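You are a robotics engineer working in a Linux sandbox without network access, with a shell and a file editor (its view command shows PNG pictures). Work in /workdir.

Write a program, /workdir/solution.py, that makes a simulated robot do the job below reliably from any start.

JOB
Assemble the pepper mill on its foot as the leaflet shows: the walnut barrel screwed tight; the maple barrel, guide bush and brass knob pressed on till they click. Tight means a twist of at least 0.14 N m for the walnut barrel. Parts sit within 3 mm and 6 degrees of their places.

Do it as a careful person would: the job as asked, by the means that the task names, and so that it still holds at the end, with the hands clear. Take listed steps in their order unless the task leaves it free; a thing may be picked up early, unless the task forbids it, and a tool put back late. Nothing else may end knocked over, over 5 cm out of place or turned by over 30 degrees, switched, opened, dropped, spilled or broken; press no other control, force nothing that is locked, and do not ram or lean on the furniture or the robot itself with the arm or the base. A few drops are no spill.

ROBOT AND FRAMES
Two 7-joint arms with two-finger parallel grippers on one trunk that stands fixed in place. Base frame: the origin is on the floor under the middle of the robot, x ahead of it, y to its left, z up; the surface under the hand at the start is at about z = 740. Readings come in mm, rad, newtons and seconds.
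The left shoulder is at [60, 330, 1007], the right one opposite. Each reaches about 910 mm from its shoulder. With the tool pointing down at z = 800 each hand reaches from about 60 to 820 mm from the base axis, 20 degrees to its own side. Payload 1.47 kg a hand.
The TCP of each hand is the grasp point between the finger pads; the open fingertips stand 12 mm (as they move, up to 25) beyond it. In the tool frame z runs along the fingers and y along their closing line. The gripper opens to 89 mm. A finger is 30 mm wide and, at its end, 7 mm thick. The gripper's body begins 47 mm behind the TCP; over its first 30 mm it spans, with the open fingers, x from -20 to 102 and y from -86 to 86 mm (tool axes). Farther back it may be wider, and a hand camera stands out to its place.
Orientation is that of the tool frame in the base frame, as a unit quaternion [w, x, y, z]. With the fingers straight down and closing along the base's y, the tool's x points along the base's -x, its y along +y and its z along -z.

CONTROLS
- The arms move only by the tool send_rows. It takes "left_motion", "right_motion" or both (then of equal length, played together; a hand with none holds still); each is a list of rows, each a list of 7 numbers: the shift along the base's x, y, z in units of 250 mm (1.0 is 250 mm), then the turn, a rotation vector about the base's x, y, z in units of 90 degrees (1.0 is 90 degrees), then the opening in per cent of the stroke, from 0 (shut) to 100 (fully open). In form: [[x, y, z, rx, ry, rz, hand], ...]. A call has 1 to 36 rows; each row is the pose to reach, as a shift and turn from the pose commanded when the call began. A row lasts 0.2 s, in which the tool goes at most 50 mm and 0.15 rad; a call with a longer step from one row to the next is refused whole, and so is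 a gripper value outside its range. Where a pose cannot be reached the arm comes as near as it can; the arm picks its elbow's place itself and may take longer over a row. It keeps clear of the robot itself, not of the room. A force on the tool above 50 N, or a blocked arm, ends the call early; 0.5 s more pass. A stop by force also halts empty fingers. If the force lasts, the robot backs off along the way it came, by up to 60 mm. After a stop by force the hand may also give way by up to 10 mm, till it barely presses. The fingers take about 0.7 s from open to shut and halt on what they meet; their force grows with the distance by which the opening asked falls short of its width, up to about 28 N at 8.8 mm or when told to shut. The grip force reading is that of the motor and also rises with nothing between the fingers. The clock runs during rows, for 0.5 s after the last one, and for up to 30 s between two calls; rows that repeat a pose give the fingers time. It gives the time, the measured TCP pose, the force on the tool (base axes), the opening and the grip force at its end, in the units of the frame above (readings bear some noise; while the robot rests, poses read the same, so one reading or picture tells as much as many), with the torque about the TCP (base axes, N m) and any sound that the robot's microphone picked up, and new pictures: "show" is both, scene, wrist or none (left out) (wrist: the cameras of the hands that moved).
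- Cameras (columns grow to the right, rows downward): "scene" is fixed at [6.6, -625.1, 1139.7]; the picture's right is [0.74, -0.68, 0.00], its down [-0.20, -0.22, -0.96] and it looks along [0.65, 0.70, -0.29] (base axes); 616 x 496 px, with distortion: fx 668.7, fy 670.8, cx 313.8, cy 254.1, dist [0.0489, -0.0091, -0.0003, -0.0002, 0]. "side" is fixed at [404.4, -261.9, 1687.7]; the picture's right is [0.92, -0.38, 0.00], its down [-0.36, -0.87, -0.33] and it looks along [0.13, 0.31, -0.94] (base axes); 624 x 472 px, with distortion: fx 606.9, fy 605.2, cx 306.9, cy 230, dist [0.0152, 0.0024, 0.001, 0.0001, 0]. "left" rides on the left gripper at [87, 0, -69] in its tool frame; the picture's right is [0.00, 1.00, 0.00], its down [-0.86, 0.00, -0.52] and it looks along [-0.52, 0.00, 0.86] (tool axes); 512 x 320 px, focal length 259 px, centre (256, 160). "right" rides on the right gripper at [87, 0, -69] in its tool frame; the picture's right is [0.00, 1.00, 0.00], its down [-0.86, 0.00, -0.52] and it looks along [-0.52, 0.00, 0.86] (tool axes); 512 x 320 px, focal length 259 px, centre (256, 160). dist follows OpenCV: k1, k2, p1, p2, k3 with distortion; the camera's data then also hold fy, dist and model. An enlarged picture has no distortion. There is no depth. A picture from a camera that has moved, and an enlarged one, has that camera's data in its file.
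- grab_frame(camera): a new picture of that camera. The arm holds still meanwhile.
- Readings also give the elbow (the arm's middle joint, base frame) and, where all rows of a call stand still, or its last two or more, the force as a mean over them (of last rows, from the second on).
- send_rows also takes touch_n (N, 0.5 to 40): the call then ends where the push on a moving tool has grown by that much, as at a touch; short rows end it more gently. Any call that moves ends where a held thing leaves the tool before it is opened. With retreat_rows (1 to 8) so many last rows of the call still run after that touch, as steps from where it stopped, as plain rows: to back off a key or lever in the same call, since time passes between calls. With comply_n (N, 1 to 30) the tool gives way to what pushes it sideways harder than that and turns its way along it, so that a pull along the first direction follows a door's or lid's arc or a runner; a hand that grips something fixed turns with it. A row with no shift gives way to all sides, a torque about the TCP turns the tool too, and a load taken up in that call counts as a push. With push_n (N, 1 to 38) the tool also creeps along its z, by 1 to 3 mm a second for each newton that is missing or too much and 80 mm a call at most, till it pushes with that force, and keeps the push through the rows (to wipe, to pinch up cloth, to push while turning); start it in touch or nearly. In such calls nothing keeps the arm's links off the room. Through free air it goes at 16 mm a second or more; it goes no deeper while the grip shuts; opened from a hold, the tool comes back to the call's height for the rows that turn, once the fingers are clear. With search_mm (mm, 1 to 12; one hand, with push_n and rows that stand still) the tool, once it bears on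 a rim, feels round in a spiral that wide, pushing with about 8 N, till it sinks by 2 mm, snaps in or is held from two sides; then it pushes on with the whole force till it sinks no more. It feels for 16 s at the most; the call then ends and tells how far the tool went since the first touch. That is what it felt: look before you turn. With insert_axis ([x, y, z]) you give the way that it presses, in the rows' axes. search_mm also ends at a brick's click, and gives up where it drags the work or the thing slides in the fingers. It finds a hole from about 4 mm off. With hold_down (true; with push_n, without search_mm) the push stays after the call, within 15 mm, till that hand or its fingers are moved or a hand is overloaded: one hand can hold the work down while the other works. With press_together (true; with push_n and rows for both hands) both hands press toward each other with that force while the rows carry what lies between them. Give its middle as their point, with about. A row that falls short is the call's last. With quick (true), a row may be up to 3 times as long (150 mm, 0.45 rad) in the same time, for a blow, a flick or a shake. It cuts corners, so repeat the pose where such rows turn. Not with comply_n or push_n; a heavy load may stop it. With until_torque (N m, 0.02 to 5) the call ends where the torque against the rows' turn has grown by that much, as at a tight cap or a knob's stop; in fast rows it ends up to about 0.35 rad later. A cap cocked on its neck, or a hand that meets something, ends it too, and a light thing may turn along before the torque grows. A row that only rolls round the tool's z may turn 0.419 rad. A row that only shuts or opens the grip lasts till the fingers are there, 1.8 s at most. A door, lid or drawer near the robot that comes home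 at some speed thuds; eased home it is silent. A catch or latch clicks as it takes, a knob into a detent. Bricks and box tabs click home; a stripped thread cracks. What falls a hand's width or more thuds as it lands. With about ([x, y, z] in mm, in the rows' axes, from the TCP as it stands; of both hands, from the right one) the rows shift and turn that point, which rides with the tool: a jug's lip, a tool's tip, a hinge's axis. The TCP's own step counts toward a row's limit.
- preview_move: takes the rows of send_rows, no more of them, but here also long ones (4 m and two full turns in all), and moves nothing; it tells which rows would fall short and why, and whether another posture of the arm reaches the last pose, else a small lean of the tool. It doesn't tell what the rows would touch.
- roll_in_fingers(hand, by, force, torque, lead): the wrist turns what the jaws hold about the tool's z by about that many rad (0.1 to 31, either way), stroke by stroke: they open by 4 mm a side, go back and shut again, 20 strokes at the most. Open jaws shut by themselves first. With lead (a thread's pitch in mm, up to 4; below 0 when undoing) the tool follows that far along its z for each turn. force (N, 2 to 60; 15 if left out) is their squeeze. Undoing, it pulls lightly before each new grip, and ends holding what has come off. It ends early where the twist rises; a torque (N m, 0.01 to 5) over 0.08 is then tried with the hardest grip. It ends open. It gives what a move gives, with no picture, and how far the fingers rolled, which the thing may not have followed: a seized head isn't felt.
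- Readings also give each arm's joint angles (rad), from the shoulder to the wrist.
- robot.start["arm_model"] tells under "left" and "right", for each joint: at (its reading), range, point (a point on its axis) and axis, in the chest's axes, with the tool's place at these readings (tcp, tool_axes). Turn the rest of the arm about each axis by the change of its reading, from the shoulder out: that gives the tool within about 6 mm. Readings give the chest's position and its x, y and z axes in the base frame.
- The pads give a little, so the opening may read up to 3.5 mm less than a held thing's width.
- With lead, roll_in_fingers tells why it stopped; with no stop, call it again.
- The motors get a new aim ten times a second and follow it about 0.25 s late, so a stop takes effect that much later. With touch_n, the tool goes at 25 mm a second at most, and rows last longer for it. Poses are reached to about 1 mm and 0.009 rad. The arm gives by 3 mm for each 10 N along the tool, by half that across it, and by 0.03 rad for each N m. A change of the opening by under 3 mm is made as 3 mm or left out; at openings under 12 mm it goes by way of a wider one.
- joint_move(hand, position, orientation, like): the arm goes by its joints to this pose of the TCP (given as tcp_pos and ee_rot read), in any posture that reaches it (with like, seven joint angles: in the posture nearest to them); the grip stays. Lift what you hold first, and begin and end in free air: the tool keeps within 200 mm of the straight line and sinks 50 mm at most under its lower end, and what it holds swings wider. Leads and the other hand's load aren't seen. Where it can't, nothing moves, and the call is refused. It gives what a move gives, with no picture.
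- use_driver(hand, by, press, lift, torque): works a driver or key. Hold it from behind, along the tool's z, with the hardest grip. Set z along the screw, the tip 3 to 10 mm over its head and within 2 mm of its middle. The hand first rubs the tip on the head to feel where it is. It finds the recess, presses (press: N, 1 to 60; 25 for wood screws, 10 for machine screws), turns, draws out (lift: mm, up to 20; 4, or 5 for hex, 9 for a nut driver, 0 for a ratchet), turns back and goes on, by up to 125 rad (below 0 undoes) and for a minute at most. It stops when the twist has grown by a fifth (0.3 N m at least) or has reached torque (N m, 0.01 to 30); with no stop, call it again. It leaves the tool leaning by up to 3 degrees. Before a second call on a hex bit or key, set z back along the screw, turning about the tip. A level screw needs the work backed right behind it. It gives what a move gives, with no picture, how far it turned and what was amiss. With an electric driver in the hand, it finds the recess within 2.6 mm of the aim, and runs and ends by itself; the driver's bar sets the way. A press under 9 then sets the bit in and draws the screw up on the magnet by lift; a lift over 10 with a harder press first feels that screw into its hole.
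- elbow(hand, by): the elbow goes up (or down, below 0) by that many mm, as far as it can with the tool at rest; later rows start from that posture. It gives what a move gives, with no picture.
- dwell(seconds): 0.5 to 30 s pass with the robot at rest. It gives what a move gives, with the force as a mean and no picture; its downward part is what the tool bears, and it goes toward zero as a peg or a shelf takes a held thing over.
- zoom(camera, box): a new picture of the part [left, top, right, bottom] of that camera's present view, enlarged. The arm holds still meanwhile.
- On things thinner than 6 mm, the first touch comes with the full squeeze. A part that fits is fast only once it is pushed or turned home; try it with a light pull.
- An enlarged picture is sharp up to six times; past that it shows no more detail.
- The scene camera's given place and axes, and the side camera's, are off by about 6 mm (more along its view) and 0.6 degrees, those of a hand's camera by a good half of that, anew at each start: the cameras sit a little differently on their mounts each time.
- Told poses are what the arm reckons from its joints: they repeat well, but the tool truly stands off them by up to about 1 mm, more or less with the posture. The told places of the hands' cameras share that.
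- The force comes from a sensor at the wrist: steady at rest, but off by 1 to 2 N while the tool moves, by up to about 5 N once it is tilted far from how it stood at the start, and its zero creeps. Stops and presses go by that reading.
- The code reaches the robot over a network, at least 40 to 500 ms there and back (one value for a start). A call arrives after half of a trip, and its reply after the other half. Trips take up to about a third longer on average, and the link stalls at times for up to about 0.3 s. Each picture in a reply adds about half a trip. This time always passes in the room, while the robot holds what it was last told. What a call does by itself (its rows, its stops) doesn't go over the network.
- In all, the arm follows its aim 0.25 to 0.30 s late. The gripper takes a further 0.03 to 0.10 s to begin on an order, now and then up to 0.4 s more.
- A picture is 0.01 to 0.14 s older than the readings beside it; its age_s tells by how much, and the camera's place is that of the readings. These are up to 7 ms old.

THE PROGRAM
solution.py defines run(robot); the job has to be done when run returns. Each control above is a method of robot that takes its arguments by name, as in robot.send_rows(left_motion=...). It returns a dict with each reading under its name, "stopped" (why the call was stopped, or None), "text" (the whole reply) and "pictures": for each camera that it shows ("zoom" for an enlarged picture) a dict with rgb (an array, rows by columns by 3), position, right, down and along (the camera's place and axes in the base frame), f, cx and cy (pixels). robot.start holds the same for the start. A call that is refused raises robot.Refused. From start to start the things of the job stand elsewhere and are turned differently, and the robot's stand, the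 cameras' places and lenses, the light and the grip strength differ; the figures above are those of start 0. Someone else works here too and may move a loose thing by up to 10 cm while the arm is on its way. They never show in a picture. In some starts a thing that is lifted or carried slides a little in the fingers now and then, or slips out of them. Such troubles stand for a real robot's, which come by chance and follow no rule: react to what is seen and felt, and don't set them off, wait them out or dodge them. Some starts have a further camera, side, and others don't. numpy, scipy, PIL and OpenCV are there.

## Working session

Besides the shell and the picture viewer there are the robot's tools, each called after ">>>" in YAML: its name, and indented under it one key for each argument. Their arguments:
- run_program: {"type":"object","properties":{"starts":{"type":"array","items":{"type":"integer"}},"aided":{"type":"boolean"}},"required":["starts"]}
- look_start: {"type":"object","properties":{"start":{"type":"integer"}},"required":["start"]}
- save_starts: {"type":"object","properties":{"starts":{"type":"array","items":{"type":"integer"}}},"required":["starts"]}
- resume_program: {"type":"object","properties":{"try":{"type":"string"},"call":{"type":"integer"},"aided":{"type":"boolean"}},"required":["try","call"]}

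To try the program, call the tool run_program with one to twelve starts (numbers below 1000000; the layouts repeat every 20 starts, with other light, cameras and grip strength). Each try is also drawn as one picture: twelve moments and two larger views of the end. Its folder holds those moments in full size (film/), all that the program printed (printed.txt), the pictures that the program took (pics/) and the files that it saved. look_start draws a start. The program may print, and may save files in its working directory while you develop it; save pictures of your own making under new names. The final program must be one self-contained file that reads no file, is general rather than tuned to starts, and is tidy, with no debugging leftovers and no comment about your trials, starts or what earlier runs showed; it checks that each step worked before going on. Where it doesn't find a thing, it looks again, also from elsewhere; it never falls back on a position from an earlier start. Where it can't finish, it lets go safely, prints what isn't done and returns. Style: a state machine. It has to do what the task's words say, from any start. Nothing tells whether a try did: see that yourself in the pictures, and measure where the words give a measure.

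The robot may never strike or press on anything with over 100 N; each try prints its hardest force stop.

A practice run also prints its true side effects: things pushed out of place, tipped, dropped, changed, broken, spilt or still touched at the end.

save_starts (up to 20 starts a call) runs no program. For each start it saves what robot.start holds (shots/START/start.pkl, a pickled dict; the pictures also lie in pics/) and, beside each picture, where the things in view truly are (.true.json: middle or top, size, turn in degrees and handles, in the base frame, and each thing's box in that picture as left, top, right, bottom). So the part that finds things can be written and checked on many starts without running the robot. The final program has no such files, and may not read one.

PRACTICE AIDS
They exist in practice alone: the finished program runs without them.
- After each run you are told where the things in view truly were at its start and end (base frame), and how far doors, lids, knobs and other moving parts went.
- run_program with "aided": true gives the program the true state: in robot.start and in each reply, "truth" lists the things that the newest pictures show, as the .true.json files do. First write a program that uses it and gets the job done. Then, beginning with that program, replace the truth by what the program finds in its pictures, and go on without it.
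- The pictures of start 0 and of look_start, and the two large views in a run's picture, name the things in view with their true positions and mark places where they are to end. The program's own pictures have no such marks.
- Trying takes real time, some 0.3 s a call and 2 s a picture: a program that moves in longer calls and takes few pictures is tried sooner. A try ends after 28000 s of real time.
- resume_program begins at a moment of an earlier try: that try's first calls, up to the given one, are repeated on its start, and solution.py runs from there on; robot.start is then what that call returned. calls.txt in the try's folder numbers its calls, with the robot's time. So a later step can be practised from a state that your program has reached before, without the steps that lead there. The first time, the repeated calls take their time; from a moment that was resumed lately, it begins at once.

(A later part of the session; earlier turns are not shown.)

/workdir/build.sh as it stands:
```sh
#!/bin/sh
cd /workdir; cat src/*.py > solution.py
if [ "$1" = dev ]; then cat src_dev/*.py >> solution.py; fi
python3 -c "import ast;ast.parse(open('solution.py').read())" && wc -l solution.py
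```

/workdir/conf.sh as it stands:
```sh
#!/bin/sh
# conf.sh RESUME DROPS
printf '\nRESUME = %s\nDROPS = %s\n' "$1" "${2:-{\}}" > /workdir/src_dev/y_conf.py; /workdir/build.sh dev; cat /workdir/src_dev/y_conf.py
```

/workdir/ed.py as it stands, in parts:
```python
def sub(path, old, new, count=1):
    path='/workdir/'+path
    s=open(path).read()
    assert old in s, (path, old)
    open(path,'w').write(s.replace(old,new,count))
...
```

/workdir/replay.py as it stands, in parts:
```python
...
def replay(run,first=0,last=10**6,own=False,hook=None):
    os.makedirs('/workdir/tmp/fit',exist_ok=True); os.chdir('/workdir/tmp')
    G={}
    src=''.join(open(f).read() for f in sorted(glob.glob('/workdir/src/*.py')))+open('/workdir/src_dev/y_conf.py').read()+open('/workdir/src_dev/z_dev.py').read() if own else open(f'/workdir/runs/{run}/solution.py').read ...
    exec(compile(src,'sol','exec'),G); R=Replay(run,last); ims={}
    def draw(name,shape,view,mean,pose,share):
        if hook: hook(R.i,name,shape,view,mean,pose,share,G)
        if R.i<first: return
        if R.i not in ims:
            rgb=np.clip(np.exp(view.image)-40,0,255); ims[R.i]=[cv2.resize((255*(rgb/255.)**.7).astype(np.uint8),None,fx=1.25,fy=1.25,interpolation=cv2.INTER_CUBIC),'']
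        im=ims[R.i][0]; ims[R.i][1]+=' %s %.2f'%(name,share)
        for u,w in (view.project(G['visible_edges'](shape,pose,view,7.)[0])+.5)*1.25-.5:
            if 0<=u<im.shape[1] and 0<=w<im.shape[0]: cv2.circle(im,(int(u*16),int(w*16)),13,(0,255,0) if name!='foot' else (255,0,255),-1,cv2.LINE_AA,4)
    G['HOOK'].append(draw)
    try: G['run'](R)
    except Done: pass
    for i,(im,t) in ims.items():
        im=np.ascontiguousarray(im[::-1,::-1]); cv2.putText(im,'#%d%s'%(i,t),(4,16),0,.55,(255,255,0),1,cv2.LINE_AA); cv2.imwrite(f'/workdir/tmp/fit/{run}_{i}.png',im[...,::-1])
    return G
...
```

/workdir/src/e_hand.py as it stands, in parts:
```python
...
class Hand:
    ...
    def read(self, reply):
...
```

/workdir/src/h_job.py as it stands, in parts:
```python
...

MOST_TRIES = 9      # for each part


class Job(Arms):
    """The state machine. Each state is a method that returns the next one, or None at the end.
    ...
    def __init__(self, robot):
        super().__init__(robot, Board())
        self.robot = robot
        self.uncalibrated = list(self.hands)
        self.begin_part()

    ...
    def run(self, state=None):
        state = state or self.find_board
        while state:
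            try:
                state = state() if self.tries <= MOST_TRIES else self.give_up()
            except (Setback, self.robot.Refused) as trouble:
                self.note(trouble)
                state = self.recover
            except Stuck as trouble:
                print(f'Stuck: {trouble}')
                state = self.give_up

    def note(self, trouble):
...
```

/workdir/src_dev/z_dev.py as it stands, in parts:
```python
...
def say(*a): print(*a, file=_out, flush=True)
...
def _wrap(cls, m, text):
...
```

```bash
cd /workdir && cat src/e_hand.py src/d_survey.py; cat src_dev/*.py
```

```text
# ---------------------------------------------------------------- the hands

CAMERA_PLACE = np.array([86.5, 0.0, -69.5])
CAMERA_AXES = unit(np.array([[0, 1, 0], [-0.857, 0, -0.516], [-0.516, 0, 0.857]]))
CAMERA_FOCAL, CAMERA_SIZE = 259.0, np.array([512, 320])
STROKE = 88.8
WRIST_BEHIND, WRIST_REACH = 274.0, 690.0    # the wrist's distance from the TCP, and its greatest from the shoulder
TOUCH = 4.0     # N
STICTION = 0.4  # mm that a hand may stop off its aim
GIVE = 0.25     # mm that a hand drifts from its shoulder for each mm that it is pressed down
# Edges of a finger that its camera sees, in tool axes from the middle of the pad's end.
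FINGER_EDGES = np.array([[(14.87, 2.8, -1.44), (14.87, 6, -1.44)], [(15.87, 6.95, -5), (15.87, 6.95, -16)],
                         [(7.9, 12, -12), (7.9, 13.5, -12)], [(7.92, 13.9, -17), (7.92, 13.9, -30)],
                         [(10, 0.1, -1.44), (-10, 0.1, -1.44)], [(-14.6, 0.1, -6), (-14.6, 0.1, -30)]])
# Boxes (two corners, tool axes) round the gripper's body, the wrist, the plug and the camera.
BODY_BOXES = np.array([[(-25, -52, -140), (25, 52, -47)], [(-45, -45, -260), (45, 45, -125)],
                       [(-56, -18, -119), (-25, 18, -77)], [(25, -14, -100), (98, 14, -62)],
                       [(98, -14, -100), (112, 14, -80)]], float)


class Stuck(Exception):
    """The job cannot go on."""


class Setback(Exception):
    """A step did not work and is to be tried again."""


class Lost(Setback):
    """A thing is no longer where it was seen."""


class Slipped(Lost):
    """A part has left the fingers."""


def attitude(azimuth, tilt=TILT):
    """The tool pointing down and leaning toward the azimuth (degrees), its camera underneath."""
    return Rotation.from_euler('yz', [-tilt, azimuth], degrees=True).as_matrix() @ np.diag([-1.0, 1, -1])


def heading(rot):
    """Level unit vectors ahead of the tool and to its left."""
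    left = unit(rot[:, 1] * [1, 1, 0])
    return np.cross(left, UP), left


def azimuth_of(vector):
    return np.degrees(np.arctan2(vector[1], vector[0]))


def finger_end(opening):
    return np.sqrt(55 ** 2 - (opening / 2 - 8.9) ** 2) - 30


def grip_place(spot, rot, width, grip, back):
    """The TCP that puts the fingers' lowest corner so far over a spot and so far short of it."""
    return spot + grip * UP - back * heading(rot)[0] - rot @ [15, 0, finger_end(width)]


def grasp(name, pose, rot, higher=0.0):
    """The tool's pose, near rot, that grips a part: standing, upside down, or lying along the tool's heading."""
    part, axis = PARTS[name], pose[3:]
    if abs(axis[2]) > 0.7:
        spot, grip = (pose[:3], part.grip) if axis[2] > 0 else (pose[:3] + height_of(name) * axis, 0.5)
        turn = turn_onto(UP, np.sign(axis[2]) * axis)
        return spot + turn @ grip_place(np.zeros(3), rot, part.width, grip + higher, part.back), turn @ rot
    spot = pose[:3] + axis * max(part.grip + part.back * np.tan(np.radians(TILT)), min(height_of(name) - 5, 9))
    height = spot[2] - shape_of(name).lowest(pose) - 0.7
    if rot[2, 0] < 0.3:
        return spot + 15 * axis - rot @ [0, 0, finger_end(part.width) - min(height, 10)], rot
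    return spot - rot @ [min(height / rot[2, 0] - 15, 12), 0, finger_end(part.width)], rot


def finger_boxes(opening):
    y, z = opening / 2, finger_end(opening)
    boxes = np.array([[(-16, y, z - 45), (16, y + 7, z)], [(-8, y + 7, z - 60), (8, y + 14, z - 12)],
                      [(-20, y + 3, -75), (20, 56 + 0.34 * opening, z - 42)]])
    return np.vstack([boxes, np.sort(boxes * [1, -1, 1], 1)])


@lru_cache(maxsize=64)
def hand_points(opening):
    """Points all over the hand, in tool axes."""
    points = []
    for low, high in np.vstack([finger_boxes(opening), BODY_BOXES]):
        grid = np.stack(np.meshgrid(*[np.linspace(a, b, int((b - a) / 7) + 2) for a, b in zip(low, high)]), -1)
        points.append(grid[((grid == low) | (grid == high)).any(-1)])
    return np.vstack(points)


def part_points(name, pose):
    """Points all over a part, the shaft's stub included."""
    outline = np.array([(3, -7)] * (name == 'shaft') + OUTLINES[name])
    r, z = np.linspace(outline[:-1], outline[1:], 8).reshape(-1, 2).T
    rings = [np.c_[r * np.cos(phi), r * np.sin(phi), z] for phi in np.arange(8) * np.pi / 4]
    return np.vstack(rings) @ lean(pose).T + pose[:3]


class Fingers(Shape):
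    """The fingers as a shape to fit, in tool axes."""
    radius, bottom, top, rough = 40, 10, 10, 0.06

    def __init__(self, opening):
        ends = FINGER_EDGES + [0, opening / 2, finger_end(opening)]
        ends = np.vstack([ends, ends * [1, -1, 1]])
        self.points = np.linspace(ends[:, 0], ends[:, 1], 10).reshape(-1, 3)
        self.tangents = np.tile(unit(ends[:, 1] - ends[:, 0]), (10, 1))

    def edges(self, eye, step):
        return self.points, self.tangents


class Hand:
    """One arm with its gripper and camera. pos and rot are measured, aim and aim_rot commanded."""

    def __init__(self, robot, side):
        self.robot, self.side, self.sign = robot, side, 1 if side == 'left' else -1
        self.shoulder = np.array([60, 330 * self.sign, 1007])
        self.eye, self.axes = CAMERA_PLACE, CAMERA_AXES
        self.bias = np.zeros(3)
        self.load = None
        self.clicks = 0
        self.read(robot.start)
        self.aim, self.aim_rot, self.asked = self.pos, self.rot, self.opening

    def read(self, reply):
        self.pos = np.array(reply[self.side + '_tcp_pos']) + self.bias
        self.rot = Rotation.from_quat(np.roll(reply[self.side + '_ee_rot'], -1)).as_matrix()
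        self.opening = reply[self.side + '_opening']
        self.joints, self.elbow = reply[self.side + '_joint angles'], reply[self.side + '_elbow']
        self.force = np.array(reply[self.side + '_wrist_force'])
        self.torque = np.array(reply[self.side + '_ft_torque'])
        self.listen(reply)

    def listen(self, reply):
        heard = ' '.join(line for line in (reply.get('text') or '').splitlines() if line.startswith('heard'))
        self.clicks += 'snap' in heard or 'click' in heard

    def plane(self, point):
        """Azimuth of the arm's plane: from the shoulder to a point."""
        return azimuth_of(point - self.shoulder)

    def azimuth(self):
        return azimuth_of(heading(self.aim_rot)[0])

    def turn(self, pos, rot):
        """How far the tool's heading is turned inward from the arm's plane. The last joint stops short of 0 and 360."""
        return self.sign * (azimuth_of(heading(rot)[0]) - self.plane(pos)) % 360

    def attitude(self, place, turn, tilt=TILT):
        return attitude(self.plane(place) + self.sign * turn, tilt)

    def downward(self, place):
        """Pointing down, with the camera looking as nearly ahead as the last joint allows."""
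        return self.attitude(place, max(25, -self.sign * self.plane(place)), 0)

    def strain(self, pos, rot):
        """By how much a pose, or the way up from it, is beyond what the arm does well."""
        wrist, turn = pos - WRIST_BEHIND * rot[:, 2], abs(self.turn(pos, rot) - 180)
        least, most = (0, 155) if abs(rot[2, 0]) < 0.3 else (90, 165) if rot[2, 0] < 0 else (35, 105)
        return max(0, least - turn, turn - most, abs(self.sign * wrist[1] - 140) - 290,
                   200 - np.linalg.norm(wrist - self.shoulder), np.linalg.norm(wrist + 200 * UP - self.shoulder) - WRIST_REACH)

    def stroke_about(self, axis):
        """The highest and lowest azimuth that the hand, turned outward, reaches round an upright axis."""
        distance, behind = np.linalg.norm((axis - self.shoulder)[:2]), WRIST_BEHIND * np.sin(np.radians(TILT))
        cos = (distance ** 2 + behind ** 2 - WRIST_REACH ** 2) / (2 * distance * behind)
        offsets = np.array([22, np.degrees(np.arccos(np.clip(cos, 0, 0.5)))])
        return sorted(np.clip(self.plane(axis) - self.sign * offsets, -125, 125), reverse=True)

    def send(self, shifts, turns=None, pressing=False, **options):
        """Play rows of shifts and turns. Tells whether the call was stopped."""
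        turns = np.zeros_like(shifts) if turns is None else turns
        rows = np.c_[shifts / 250, turns / (np.pi / 2), np.full(len(shifts), min(100 * self.asked / STROKE, 100))]
        reply = self.robot.send_rows(**{self.side + '_motion': rows.tolist()}, **options)
        if not self.load and 'left the tool' in (reply['stopped'] or ''):
            reply = self.robot.send_rows(**{self.side + '_motion': rows.tolist()}, **options)
        self.read(reply)
        self.aim, self.aim_rot = self.aim + shifts[-1], turn_by(turns[-1]) @ self.aim_rot
        if reply['stopped'] or not pressing:
            gain = 1 if reply['stopped'] or np.linalg.norm(self.pos - self.aim) > 3 else 0.25
            self.aim = self.pos - (1 - gain) * np.clip(self.pos - self.aim, -STICTION, STICTION)
            self.aim_rot = turn_by(gain * Rotation.from_matrix(self.rot @ self.aim_rot.T).as_rotvec()) @ self.aim_rot
        if self.load and self.is_empty(self.load[0]):
            title, self.load = PARTS[self.load[0]].title, None
            raise Slipped(f'the {title} slipped out of the fingers')
        return bool(reply['stopped'])

    def is_empty(self, name):
        """Whether the fingers have shut further than the part would let them."""
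        return self.opening < max(PARTS[name].width - 4.5, self.asked + 0.8)

    def move(self, pos, rot=None, **options):
        """Go straight to a pose, easing in and out."""
        rot = self.aim_rot if rot is None else rot
        for _ in range(4):
            shift, turn = pos - self.aim, Rotation.from_matrix(rot @ self.aim_rot.T).as_rotvec()
            if np.linalg.norm(shift) < 0.3 and np.linalg.norm(turn) < 0.003:
                return
            count = int(max(np.linalg.norm(shift) / (20 if self.load else 28), np.linalg.norm(turn) / 0.085)) + 2
            share = (1 - np.cos(np.pi * np.arange(1, min(count, 36) + 1) / min(count, 36)))[:, None] / 2
            share *= min(1, 36 / count)
            if self.send(share * shift, share * turn, **options):
                raise Setback(f'something is in the way of the {self.side} hand')
            if count <= 36 and np.linalg.norm(pos - self.pos) < 2.5:
                return
        raise Setback(f'the {self.side} hand cannot reach its place')

    def sink(self, pos, pace):
        """Go to a place at so many mm a row, or till the hand touches. Tells whether it touched."""
        count = min(int(np.linalg.norm(pos - self.aim) / pace) + 1, 36)
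        return self.send(np.arange(1, count + 1)[:, None] / count * (pos - self.aim), touch_n=TOUCH)

    def circle(self, axis, angle, down, pace, **options):
        """Turn about an upright axis at so many rad a row, sinking on the way. Tells whether it was stopped."""
        count = int(abs(angle) / pace) + 1
        share, arm = np.arange(1, count + 1)[:, None] / count, self.aim - axis
        return self.send(Rotation.from_rotvec(share * angle * UP).apply(arm) - arm - share * down * UP,
                         share * angle * UP, **options)

    def stand(self):
        """Rest for a steady reading."""
        self.send(np.zeros((3, 3)), pressing=True)

    def push(self, force, depth):
        """Press straight down to a force, a depth or a little past a click, and ease off. Tells how far it sank."""
        self.stand()
        start, zero, clicks = self.pos, self.force, self.clicks
        outward = unit((start - self.shoulder) * [1, 1, 0])
        for _ in range(30):
            felt, drift = self.force - zero, self.pos - start
            if self.clicks > clicks:
                force, clicks = min(force, felt[2] + 6), self.clicks
            if felt[2] > force - 0.5 or -drift[2] > depth:
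                break
            step = np.clip((force - felt[2]) / 3, 1, 4)
            sideways = (0.15 * felt - 0.4 * drift) * [1, 1, 0] - GIVE * step * outward
            if self.send(np.array([[0.5], [1], [1], [1]]) * (sideways - step * UP), pressing=True):
                break
        sunk = start[2] - self.pos[2]
        self.send(np.arange(1, 5)[:, None] / 4 * (start - (sunk - 0.3) * UP - self.aim))
        return sunk

    def grip(self, opening):
        self.asked = min(opening, STROKE)
        self.send(np.zeros((3, 3)))

    def swing(self, rot):
        """Go by the joints to an attitude at the same place, in the posture that has the elbow up."""
        wrist = self.aim - WRIST_BEHIND * rot[:, 2]
        like = [-self.sign * np.radians(self.plane(wrist)), 0.2, 0, 1.9, 0, 1, np.radians(self.turn(self.aim, rot) - 180)]
        self.read(self.robot.joint_move(hand=self.side, position=self.aim.tolist(), like=like,
                                        orientation=np.roll(Rotation.from_matrix(rot).as_quat(), 1).tolist()))
        self.aim, self.aim_rot = self.pos, self.rot

    def settle(self):
        """Bring the elbow back up if it has wandered, and if the arm can do that here."""
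        if abs(self.joints[2]) > 0.9 or abs(self.elbow[1]) > 440:
            with suppress(Setback, self.robot.Refused):
                self.move(self.aim + 50 * UP)
                self.swing(self.aim_rot)

    def hold(self, name, pose):
        """Note where a part with that pose sits in the tool."""
        self.load = name, (pose[:3] - self.pos) @ self.rot, pose[3:] @ self.rot

    def load_pose(self):
        return pose_of(self.pos + self.rot @ self.load[1], self.rot @ self.load[2])

    def carrying(self, pose, rot):
        """The tool's pose, near rot, that gives the load a pose."""
        rot = turn_onto(rot @ self.load[2], pose[3:]) @ rot
        return pose[:3] - rot @ self.load[1], rot

    def points(self):
        """Points of the hand and its load, in tool axes."""
        points = hand_points(max(self.opening, self.asked))
        return np.vstack([points, part_points(self.load[0], pose_of(*self.load[1:]))]) if self.load else points

    def picture(self, box):
        """An enlarged picture, as a view in tool axes. Its camera's place tells the hand's pose best."""
        reply = self.robot.zoom(camera=self.side, box=[int(round(edge)) for edge in box])
        self.listen(reply)
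        picture = reply['pictures']['zoom']
        self.rot = Rotation.from_matrix(np.array([picture[key] for key in ('right', 'down', 'along')]).T
                                        @ CAMERA_AXES).as_matrix()
        pos = picture['position'] - self.rot @ CAMERA_PLACE
        change = 0.5 * (pos - self.pos)
        self.pos, self.bias, self.aim = pos, self.bias + change, self.aim + 0.5 * change
        image = np.log(picture['rgb'].astype(np.float32) + 40)
        return View(image, self.eye, self.axes, picture['f'], (picture['cx'] - 0.5, picture['cy'] - 0.5))

    def look(self, points=None, margin=0):
        """A view in the base frame, enlarged on the points and a margin round them."""
        middle, half = CAMERA_SIZE / 2, CAMERA_SIZE / 2
        if points is not None:
            seen = ((points - self.pos) @ self.rot - self.eye) @ self.axes.T
< truncated lines 301-304 >
...p((low + high) / 2, half, CAMERA_SIZE - half)
        view = self.picture(np.r_[middle - half, middle + half])
        pos, rot, boxes = self.pos, self.rot, finger_boxes(self.opening) + [[-0.7], [0.7]]

        def blocked(places):
            way = ((places - pos) @ rot - self.eye)[:, None, None]
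            crossings = (boxes - self.eye) / np.where(way == 0, 1e-9, way)
            enter, leave = crossings.min(2).max(2), crossings.max(2).min(2)
            return ((enter < leave) & (enter < 1) & (leave > 0)).any(1)
        return View(view.image, pos + rot @ self.eye, self.axes @ rot.T, view.focal, view.centre, blocked)

    def calibrate_place(self):
        """Find where the camera sits from how it sees the fingers. Tells whether it saw them."""
        view = self.picture([106, 132, 406, 320])
        fits = [locate(Fingers(self.opening), view, pose_of(depth * self.axes[2]), doubt(4, 4, 1e-5))
                for depth in (-6, 0, 6)]
        pose, share = max(fits, key=lambda fit: fit[1])
        if share > 0.55:
            self.eye = self.eye - pose[:3]
        return share > 0.55

    def calibrate_turn(self, sights):
        """Find how the camera is turned from sights of one thing, all taken in one attitude. Gives its place."""
        rows = [sight.weight @ np.c_[np.eye(3), np.cross(np.eye(3), sight.pose[:3] - sight.eye)] for sight in sights]
        rows = np.vstack(rows + [np.c_[np.zeros((3, 3)), np.eye(3) / 0.008]])
        sides = np.hstack([sight.weight @ sight.pose[:3] for sight in sights] + [np.zeros(3)])
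        answer = np.linalg.lstsq(rows, sides, rcond=None)[0]
        if abs(rows @ answer - sides).max() > 4:
            raise Lost('the mill foot was moved')
        turn, tips = turn_by(answer[3:] @ self.rot).T, np.array([0, 0, 15.0])
        eye, self.axes = tips + turn.T @ (self.eye - tips), self.axes @ turn
        self.eye, shift = eye, self.rot @ (eye - self.eye)
        return answer[:3] + shift


# ---------------------------------------------------------------- finding things on the board

def wooden(colours):
    red, green, blue = np.moveaxis(colours, -1, 0)
    return (abs(red - green - 0.16) < 0.1) & (abs(green - blue - 0.29) < 0.13) & (green > 4.6)


def board_in(views, z):
    """Corners of the largest wooden patch that the views show at height z, or None."""
    cell = 3.0
    grid = np.stack(np.meshgrid(np.arange(100, 1000, cell), np.arange(-700, 700, cell), z, indexing='ij'), -1)[:, :, 0]
    wood = np.zeros(grid.shape[:2], bool)
    for view in views:
        pixels = view.project(grid)
        wood |= view.inside(pixels, 0) & wooden(view.sample(pixels))
    wood = cv2.morphologyEx(wood.astype(np.uint8), cv2.MORPH_OPEN, np.ones((9, 9), np.uint8))
    count, labels, stats, _ = cv2.connectedComponentsWithStats(wood)
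    if count < 2 or stats[1:, cv2.CC_STAT_AREA].max() * cell ** 2 < 40000:
        return None
    patch = grid[labels == 1 + stats[1:, cv2.CC_STAT_AREA].argmax()]
    return cv2.boxPoints(cv2.minAreaRect(patch[:, :2].astype(np.float32)))


def depth_inside(corners, point):
    return cv2.pointPolygonTest(corners, (float(point[0]), float(point[1])), True)


def drawn_area(shape, pose, view):
    pixels = view.project(visible_edges(shape, pose, view, 2.0)[0])
    area = np.zeros(view.image.shape[:2], np.uint8)
    if len(pixels) > 2:
        cv2.fillConvexPoly(area, cv2.convexHull(np.rint(pixels).astype(np.int32)), 1)
    return area.astype(bool)


def wood_colour(view):
    wood = wooden(view.smooth)
    return np.median(view.smooth[wood] if wood.any() else view.smooth[0], 0)


def tint_of(area, view):
    """Mean colour of an area against the wood: brightness, red over green, green over blue."""
    red, green, blue = view.smooth[area].mean(0) - wood_colour(view)
    return np.array([green, red - green, green - blue])


def spot_under(pixel, view, corners):
    """Where a pixel's ray meets the board or, beside it, the table."""
    spot = view.on_level(pixel, BOARD_HEIGHT)
    return spot if depth_inside(corners, spot) > -4 else view.on_level(pixel, TABLE_HEIGHT)


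def ways_to_rest(name):
    """The directions that a part's axis may have after a fall."""
    phi = (np.arange(36) + 0.5) * np.pi / 18
    axes = np.vstack([UP, -UP, np.c_[np.cos(phi), np.sin(phi), 0 * phi]])
    return axes[axes[:, 2] > axes[:, 0]] if name in REVERSIBLE else axes


def sightings(shape, tint, view, corners, margin, axes=(UP,), bonus=None):
    """Poses in which the shape may rest within a margin of the board: (score, pose, area in the picture).

    bonus is a picture of what to add to the score of a shape that lies there.
    """
    fallen = len(axes) > 1
    size = max(shape.radius, fallen * (shape.top - shape.bottom) / 2)
    size /= view.mm_per_pixel(view.on_level(view.size / 2, BOARD_HEIGHT))
    coarse, reach = view.halved(int(np.clip(np.log2(size / 11), 0, 1 + fallen))), 24 if fallen else 16
    bonus = np.zeros(view.image.shape[:2], np.float32) if bonus is None else bonus
    coarse_bonus, rough = cv2.resize(bonus, coarse.size.tolist(), interpolation=cv2.INTER_AREA), []
    for cell in product(*(range(reach, length + reach, 2 * reach) for length in coarse.size)):
        spot = spot_under(cell, coarse, corners)
        if depth_inside(corners, spot) > -margin - 1.5 * reach * coarse.mm_per_pixel(spot):
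            for pose in (shape.resting(spot, axis) for axis in axes):
                pixels, normals, length, _ = coarse.trace(*visible_edges(shape, pose, coarse, 2.0))
                scores = coarse.shift_scores(pixels, normals, length, reach)
                scores += cv2.getRectSubPix(coarse_bonus, scores.shape, coarse.project(shape.middle(pose)).tolist())
                rough += [(scores[j, i], cell + np.array([i, j]) - reach, pose[3:]) for i, j in peaks(scores, 2)]
    tried, found = [], []
    for _, pixel, axis in sorted(rough, key=lambda item: -item[0]):
        spot = spot_under(pixel, coarse, corners)
        if depth_inside(corners, spot) < -margin or any(np.linalg.norm(spot - a) < 8 and axis @ b > 0.8 for a, b in tried):
            continue
        tried.append((spot, axis))
        sigma = doubt(2.5, 1.5, 0.003) if axis[2] else doubt(3, 1.5, 0.12, 0.04)
        pose, share = locate(shape, view, shape.resting(spot, axis), sigma, thorough=False)
        area = drawn_area(shape, pose, view)
        share *= view.inside(view.project(shape.hull(pose)), -6).mean()
        if share > 0.3 and area.any():
            miss = (tint_of(area, view) - tint) / [0.18, 0.05, 0.05] if tint is not None else np.zeros(3)
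            found.append((share + bonus[area].max() - (0.01 if fallen else 0.025) * (miss ** 2).sum(), pose, area))
        if len(tried) == (16 if fallen else 10):
            break
    return found


def evidence(shape, view, guess):
    """How much a view speaks for a shape resting near a pose: matching edges count for it, missing ones against."""
    sigma = doubt(4, 1.5, 0.02) if abs(guess[5]) > 0.7 else doubt(4, 2, 0.15, 0.08)
    pose, share = locate(shape, view, guess, sigma)
    return (share - 0.006 * (((pose - guess) / sigma) ** 2).sum() - 0.5) * len(visible_edges(shape, pose, view)[0])


def things_in(view, wanted, corners):
    """The best sighting (score, pose) of each wanted (shape, tint) that stands on the board; no two overlap."""
    offers = [(name, *sighting) for name, (shape, tint) in wanted.items()
              for sighting in sightings(shape, tint, view, corners, 15)]
    found, taken = {}, np.zeros(view.image.shape[:2], bool)
    for name, score, pose, area in sorted(offers, key=lambda offer: -offer[1] - 0.04 * np.log(offer[3].sum())):
        if name not in found and score > 0.42 and taken[area].mean() < 0.5:
            found[name] = score, pose
            taken |= area
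    return found

RESUME = ('028_start4', 254, 0)
DROPS = {('seat','carry'):((-70,80,62),125), ('bush','carry'):((-70,80,62),125), ('head','carry'):((-70,80,62),125), ('collar','carry'):((-70,80,62),125), ('maple','carry'):((-70,80,62),125), ('knob','carry'):((-70,80,62),125)}


# ---- development wrapper
import pickle, sys, time, traceback
np.set_printoptions(precision=2, suppress=True, linewidth=200)
_out = open('trace.txt', 'w')
def say(*a): print(*a, file=_out, flush=True)
_print = print
def print(*a, **k):
    _print(*a, **k)
    if 'file' not in k: _print('!!', *a, file=_out, flush=True)
class Rec:
    def __init__(s, r):
        s.r = r; s.start = r.start; s.Refused = r.Refused; s.log = []; s.truth = {}; s.t = 0; s.note(r.start)
    def note(s, rep):
        t = rep.get('truth')
        if t:
            for x in (t.get('things', t) if isinstance(t, dict) else t): s.truth[x['name']] = dict(x, at=len(s.log))
        s.t = rep.get('time') or s.t
    def __getattr__(s, m):
        def call(**kw):
            try: rep = getattr(s.r, m)(**kw)
            except s.Refused as e:
                s.log.append((m, kw, str(e))); raise
            q = dict(rep); q['pictures'] = {c: {k: v for k, v in p.items() if k != 'rgb'} for c, p in (rep.get('pictures') or {}).items()}
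            s.log.append((m, kw, q)); s.note(rep)
            odd = [l[:150] for l in (rep.get('text') or '').split('\n') if l and not l.startswith(('left_', 'right_', 'time', 'chest')) and 'joints allow' not in l]
            if odd and m != 'zoom': say('    #%d %s' % (len(s.log), m), odd)
            return rep
        return call
    def true(s, name):
        t = [t for k, t in s.truth.items() if name in k and not (name == 'coil' and 'seat' in k) and t['at'] == len(s.log)]
        return '' if not t else 'TRUE %s z%s t%s' % (t[0]['centre'][:2], t[0]['foot_top_z'], t[0]['tilt'])
REC = None; FITS = []; HOOK = []
_locate = locate
def locate(shape, view, mean, sigma, **k):
    pose, share = _locate(shape, view, mean, sigma, **k); FITS.append((pose, share))
    if isinstance(shape, Fingers): say('  fingers', pose[:3], round(share, 2))
    return pose, share
_sight_of = sight_of
def sight_of(name, shape, view, mean, sigma, *o):
    FITS.clear()
    try: return _sight_of(name, shape, view, mean, sigma, *o)
    finally:
        p, share = max(FITS, key=lambda f: f[1])
        say('  #%d see %-6s' % (len(REC.log), name), p[:3], 'lean', np.degrees(np.arcsin(p[3:5])).round(1) if p[5] > .7 else p[3:], 'd', p[:3] - mean[:3], 'share %.2f' % share, 'first %.2f' % FITS[0][1] if len(FITS) > 1 else '', REC.true(name))
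        for h in HOOK: h(name, shape, view, mean, p, share)
_crossing = crossing
def crossing(*a):
    p = _crossing(*a); say('        ->', p); return p
_things_in = things_in
def things_in(*a):
    f = _things_in(*a); say('  #%d survey' % len(REC.log), {n: (round(float(s), 2), *[int(round(v)) for v in p[:2]]) for n, (s, p) in f.items()}); return f
import io
STATES = []
class _P(pickle.Pickler):
    def persistent_id(s, o):
        if o is REC: return 'REC'
        if isinstance(o, type) and globals().get(o.__name__) is o and o.__name__ in 'Job Hand Board Tracker Shape Sight Part'.split(): return o.__name__
class _U(pickle.Unpickler):
    def persistent_load(s, n): return globals()[n]
def keep(job, m):
    b = io.BytesIO(); _P(b).dump(job); STATES.append((len(REC.log), m, b.getvalue()))
def induce(job, m):
    how = DROPS.get((job.name, m))
    if how is None or not job.hand.load: return
    del DROPS[job.name, m]; h = job.hand
    (x, y, z), roll = how
    spot = np.r_[job.board.middle + [x, y * h.sign], BOARD_HEIGHT + z]
    level, rot = h.attitude(spot, 75), h.attitude(spot, 75, TILT - roll)
    pos = spot - rot @ ((shape_of(job.name).middle(h.load_pose()) - h.pos) @ h.rot)
    h.move(h.aim + 90 * UP); h.move(np.r_[pos[:2], h.aim[2]], level); h.move(h.aim, rot); h.sink(pos, 4)
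    h.load = None; h.grip(h.opening + 20); REC.dwell(seconds=2)
    raise Slipped('induced drop')
def _wrap(cls, m, text):
    f = getattr(cls, m)
    def g(self, *a, **k):
        if cls is Job:
            say('== %s %s  #%d t=%.0f' % (m, self.name, len(REC.log), REC.t)); keep(self, m); induce(self, m)
        r = f(self, *a, **k)
        if text: say('  #%d %s' % (len(REC.log), m), text(self, r, a))
        return r
    setattr(cls, m, g)
for m in 'find_board find_fingers survey calibrate search sight_mill pick carry aim lower back_off return_to_mill press hold_mill screw recover finish give_up'.split(): _wrap(Job, m, None)
_wrap(Job, 'choose', lambda s, r, a: '%s pose %s pick turn %.0f x %.2f mill turn %.0f' % (s.hand.side, s.last_seen, s.hand.turn(s.last_seen[:3], s.pick_rot), s.pick_rot[2, 0], s.hand.turn(s.board.mill, s.mill_rot)))
_wrap(Job, 'inspect', lambda s, r, a: s.board.loose[s.name])
_wrap(Job, 'put_down', lambda s, r, a: '%s turn %.0f x %.2f' % (s.last_seen, s.hand.turn(s.hand.pos, s.hand.rot), s.hand.rot[2, 0]))
_wrap(Hand, 'swing', lambda s, r, a: '%s %s' % (s.side, np.array(s.joints)))
_sightings = sightings
def sightings(*a):
    f = _sightings(*a)
    if len(a) > 5: say('  #%d tile' % len(REC.log), *['%.2f %s' % (s, p) for s, p, _ in sorted(f, key=lambda x: -x[0])[:3]])
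    return f
_evidence = evidence
def evidence(shape, view, guess):
    e = _evidence(shape, view, guess); say('     evidence', guess[3:], '%.0f' % e, FITS[-1][0][:3], '%.2f' % FITS[-1][1]); return e
_twist = Job.twist
def twist(s, axis):
    r = _twist(s, axis); say('      #%d twist %.3f' % (len(REC.log), r), *[x for h in s.hands for x in (h.force, h.torque)]); return r
Job.twist = twist
_wrap(Job, 'check', lambda s, r, a: '')
_wrap(Hand, 'calibrate_turn', lambda s, r, a: '%s %s eye %s turn %s' % (s.side, r, s.eye - CAMERA_PLACE, np.degrees(Rotation.from_matrix(s.axes.T @ CAMERA_AXES).as_rotvec())))
_wrap(Hand, 'sink', lambda s, r, a: '%s touched %s pos %s load %s F %s op %.1f' % (s.side, r, s.pos, s.load_pose()[:3] if s.load else '', s.force, s.opening))
_wrap(Hand, 'push', lambda s, r, a: 'sunk %.1f clicks %d' % (r, s.clicks))
_wrap(Hand, 'grip', lambda s, r, a: '%s asked %.0f opening %.1f pos %s' % (s.side, a[0], s.opening, s.pos))
_send = Hand.send
def send(self, shifts, turns=None, pressing=False, **o):
    r = _send(self, shifts, turns, pressing, **o)
    if pressing or 'until_torque' in o: say('      #%d press' % len(REC.log), self.pos, 'aim', self.aim - self.pos, 'F', self.force, 'T', self.torque)
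    return r
Hand.send = send
def run(robot):
    global REC
    REC = Rec(robot); t0 = time.time()
    try:
        if RESUME:
            n, m, b = [s for s in pickle.load(open('/workdir/runs/%s/states.pkl' % RESUME[0], 'rb')) if s[0] == RESUME[1]][RESUME[2]]
            job = _U(io.BytesIO(b)).load(); job.__dict__.setdefault("proof", SURE); job.run(getattr(job, m))
        else: Job(REC).run()
    except Exception: print(traceback.format_exc())
    finally:
        print('calls', len(REC.log), 'robot time', REC.t)
        if type(robot).__name__ != 'Replay': pickle.dump((robot.start, REC.log), open('replies.pkl', 'wb')); pickle.dump(STATES, open('states.pkl', 'wb'))
```

```bash
cd /workdir && cat ed.py && python3 - <<'E'
import re
p='src/h_job.py'; s=open(p).read()
s=s.replace("""        self.robot = robot
        self.uncalibrated""","""        self.robot = robot
        self.troubles = Setback, robot.Refused, ValueError, cv2.error   # the last two come of pictures that show nothing
        self.uncalibrated""")
s=s.replace("except (Setback, self.robot.Refused) as trouble:","except self.troubles as trouble:")
open(p,'w').write(s)
E
./conf.sh None "{}"; cat summ.py; ls runs | tail -5; df -h /workdir | tail -1; du -sh runs
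```

```text
def sub(path, old, new, count=1):
    path='/workdir/'+path
    s=open(path).read()
    assert old in s, (path, old)
    open(path,'w').write(s.replace(old,new,count))
def between(path, a, b, new):
    path='/workdir/'+path
    s=open(path).read()
    i=s.index(a); j=s.index(b,i)
    open(path,'w').write(s[:i]+new+s[j:])
1670 solution.py

RESUME = None
DROPS = {}
import sys,re,glob
for pat in sys.argv[1:]:
  for f in sorted(glob.glob(f'/workdir/runs/{pat}*/trace.txt')):
    L=open(f).read().split('\n'); out=[]; st=''; maxF=0; low=[]; tw=[]
    for l in L:
        if l.startswith('=='): st=l.split()[1]; nm=l.split()[2]
        m=re.search(r'#(\d+) see (\w+) +\[(.*?)\] lean \[(.*?)\] d \[(.*?)\] share (\S+)',l)
        if m:
            le=[float(x) for x in m[4].split()]; d=[float(x) for x in m[5].split()]
            if float(m[6])<.56: low.append(f'#{m[1]}{m[2]}:{m[6]}')
            if st=='check' and m[2]!='foot' and (abs(d[2])>.9 or max(map(abs,le))>1.5): out.append(f'{nm}:gap{d[2]:.1f}/{(le[0]**2+le[1]**2)**.5:.1f}d')
        m=re.search(r'press \[.*F \[(.*?)\]',l)
        if m: maxF=max(maxF,float(m[1].split()[2]))
        m=re.search(r'push sunk (\S+) clicks (\d)',l)
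        if m: out.append(f'{nm}:{st[0]}{maxF:.0f}N/{m[1]}'+('*' if m[2]!='0' else '')); maxF=0
        m=re.search(r'twist (\S+)',l)
        if m: tw.append(m[1]); maxF=0
        if l.startswith('!!') and 'calls' not in l: out.append('<'+l[3:60]+'>')
        if re.search('thud|crack|reach|above 50|blocked',l): out.append('['+l.strip()[:70]+']')
    print(f.split('/')[-2],' '.join(out),'| twist',*tw,'| low',*low)
028_start4
029_start4
030_start4
031_start4
032_start4
/dev/vda        252G  3.8G   78G   5% /
1.9G	runs
```

```bash
cd /workdir && python3 - <<'E'
from ed import *
sub('src/h_job.py',"""        self.troubles = Setback, robot.Refused, ValueError, cv2.error   # the last two come of pictures that show nothing
""","")
sub('src/h_job.py',"except self.troubles as trouble:","except (*MISHAPS, self.robot.Refused) as trouble:",2)
sub('src/h_job.py',"MOST_TRIES = 9      # for each part\n","MOST_TRIES = 9                              # for each part\nMISHAPS = Setback, ValueError, cv2.error    # the last two come of a picture that shows nothing to fit\n")
sub('src_dev/z_dev.py',"_wrap(Job, 'choose',","_note = Job.note\ndef note(s, t):\n    if not isinstance(t, Setback): say(traceback.format_exc())\n    _note(s, t)\nJob.note = note\n_wrap(Job, 'choose',")
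E
./conf.sh None "{}"
```

```text
1675 solution.py

RESUME = None
DROPS = {}
```

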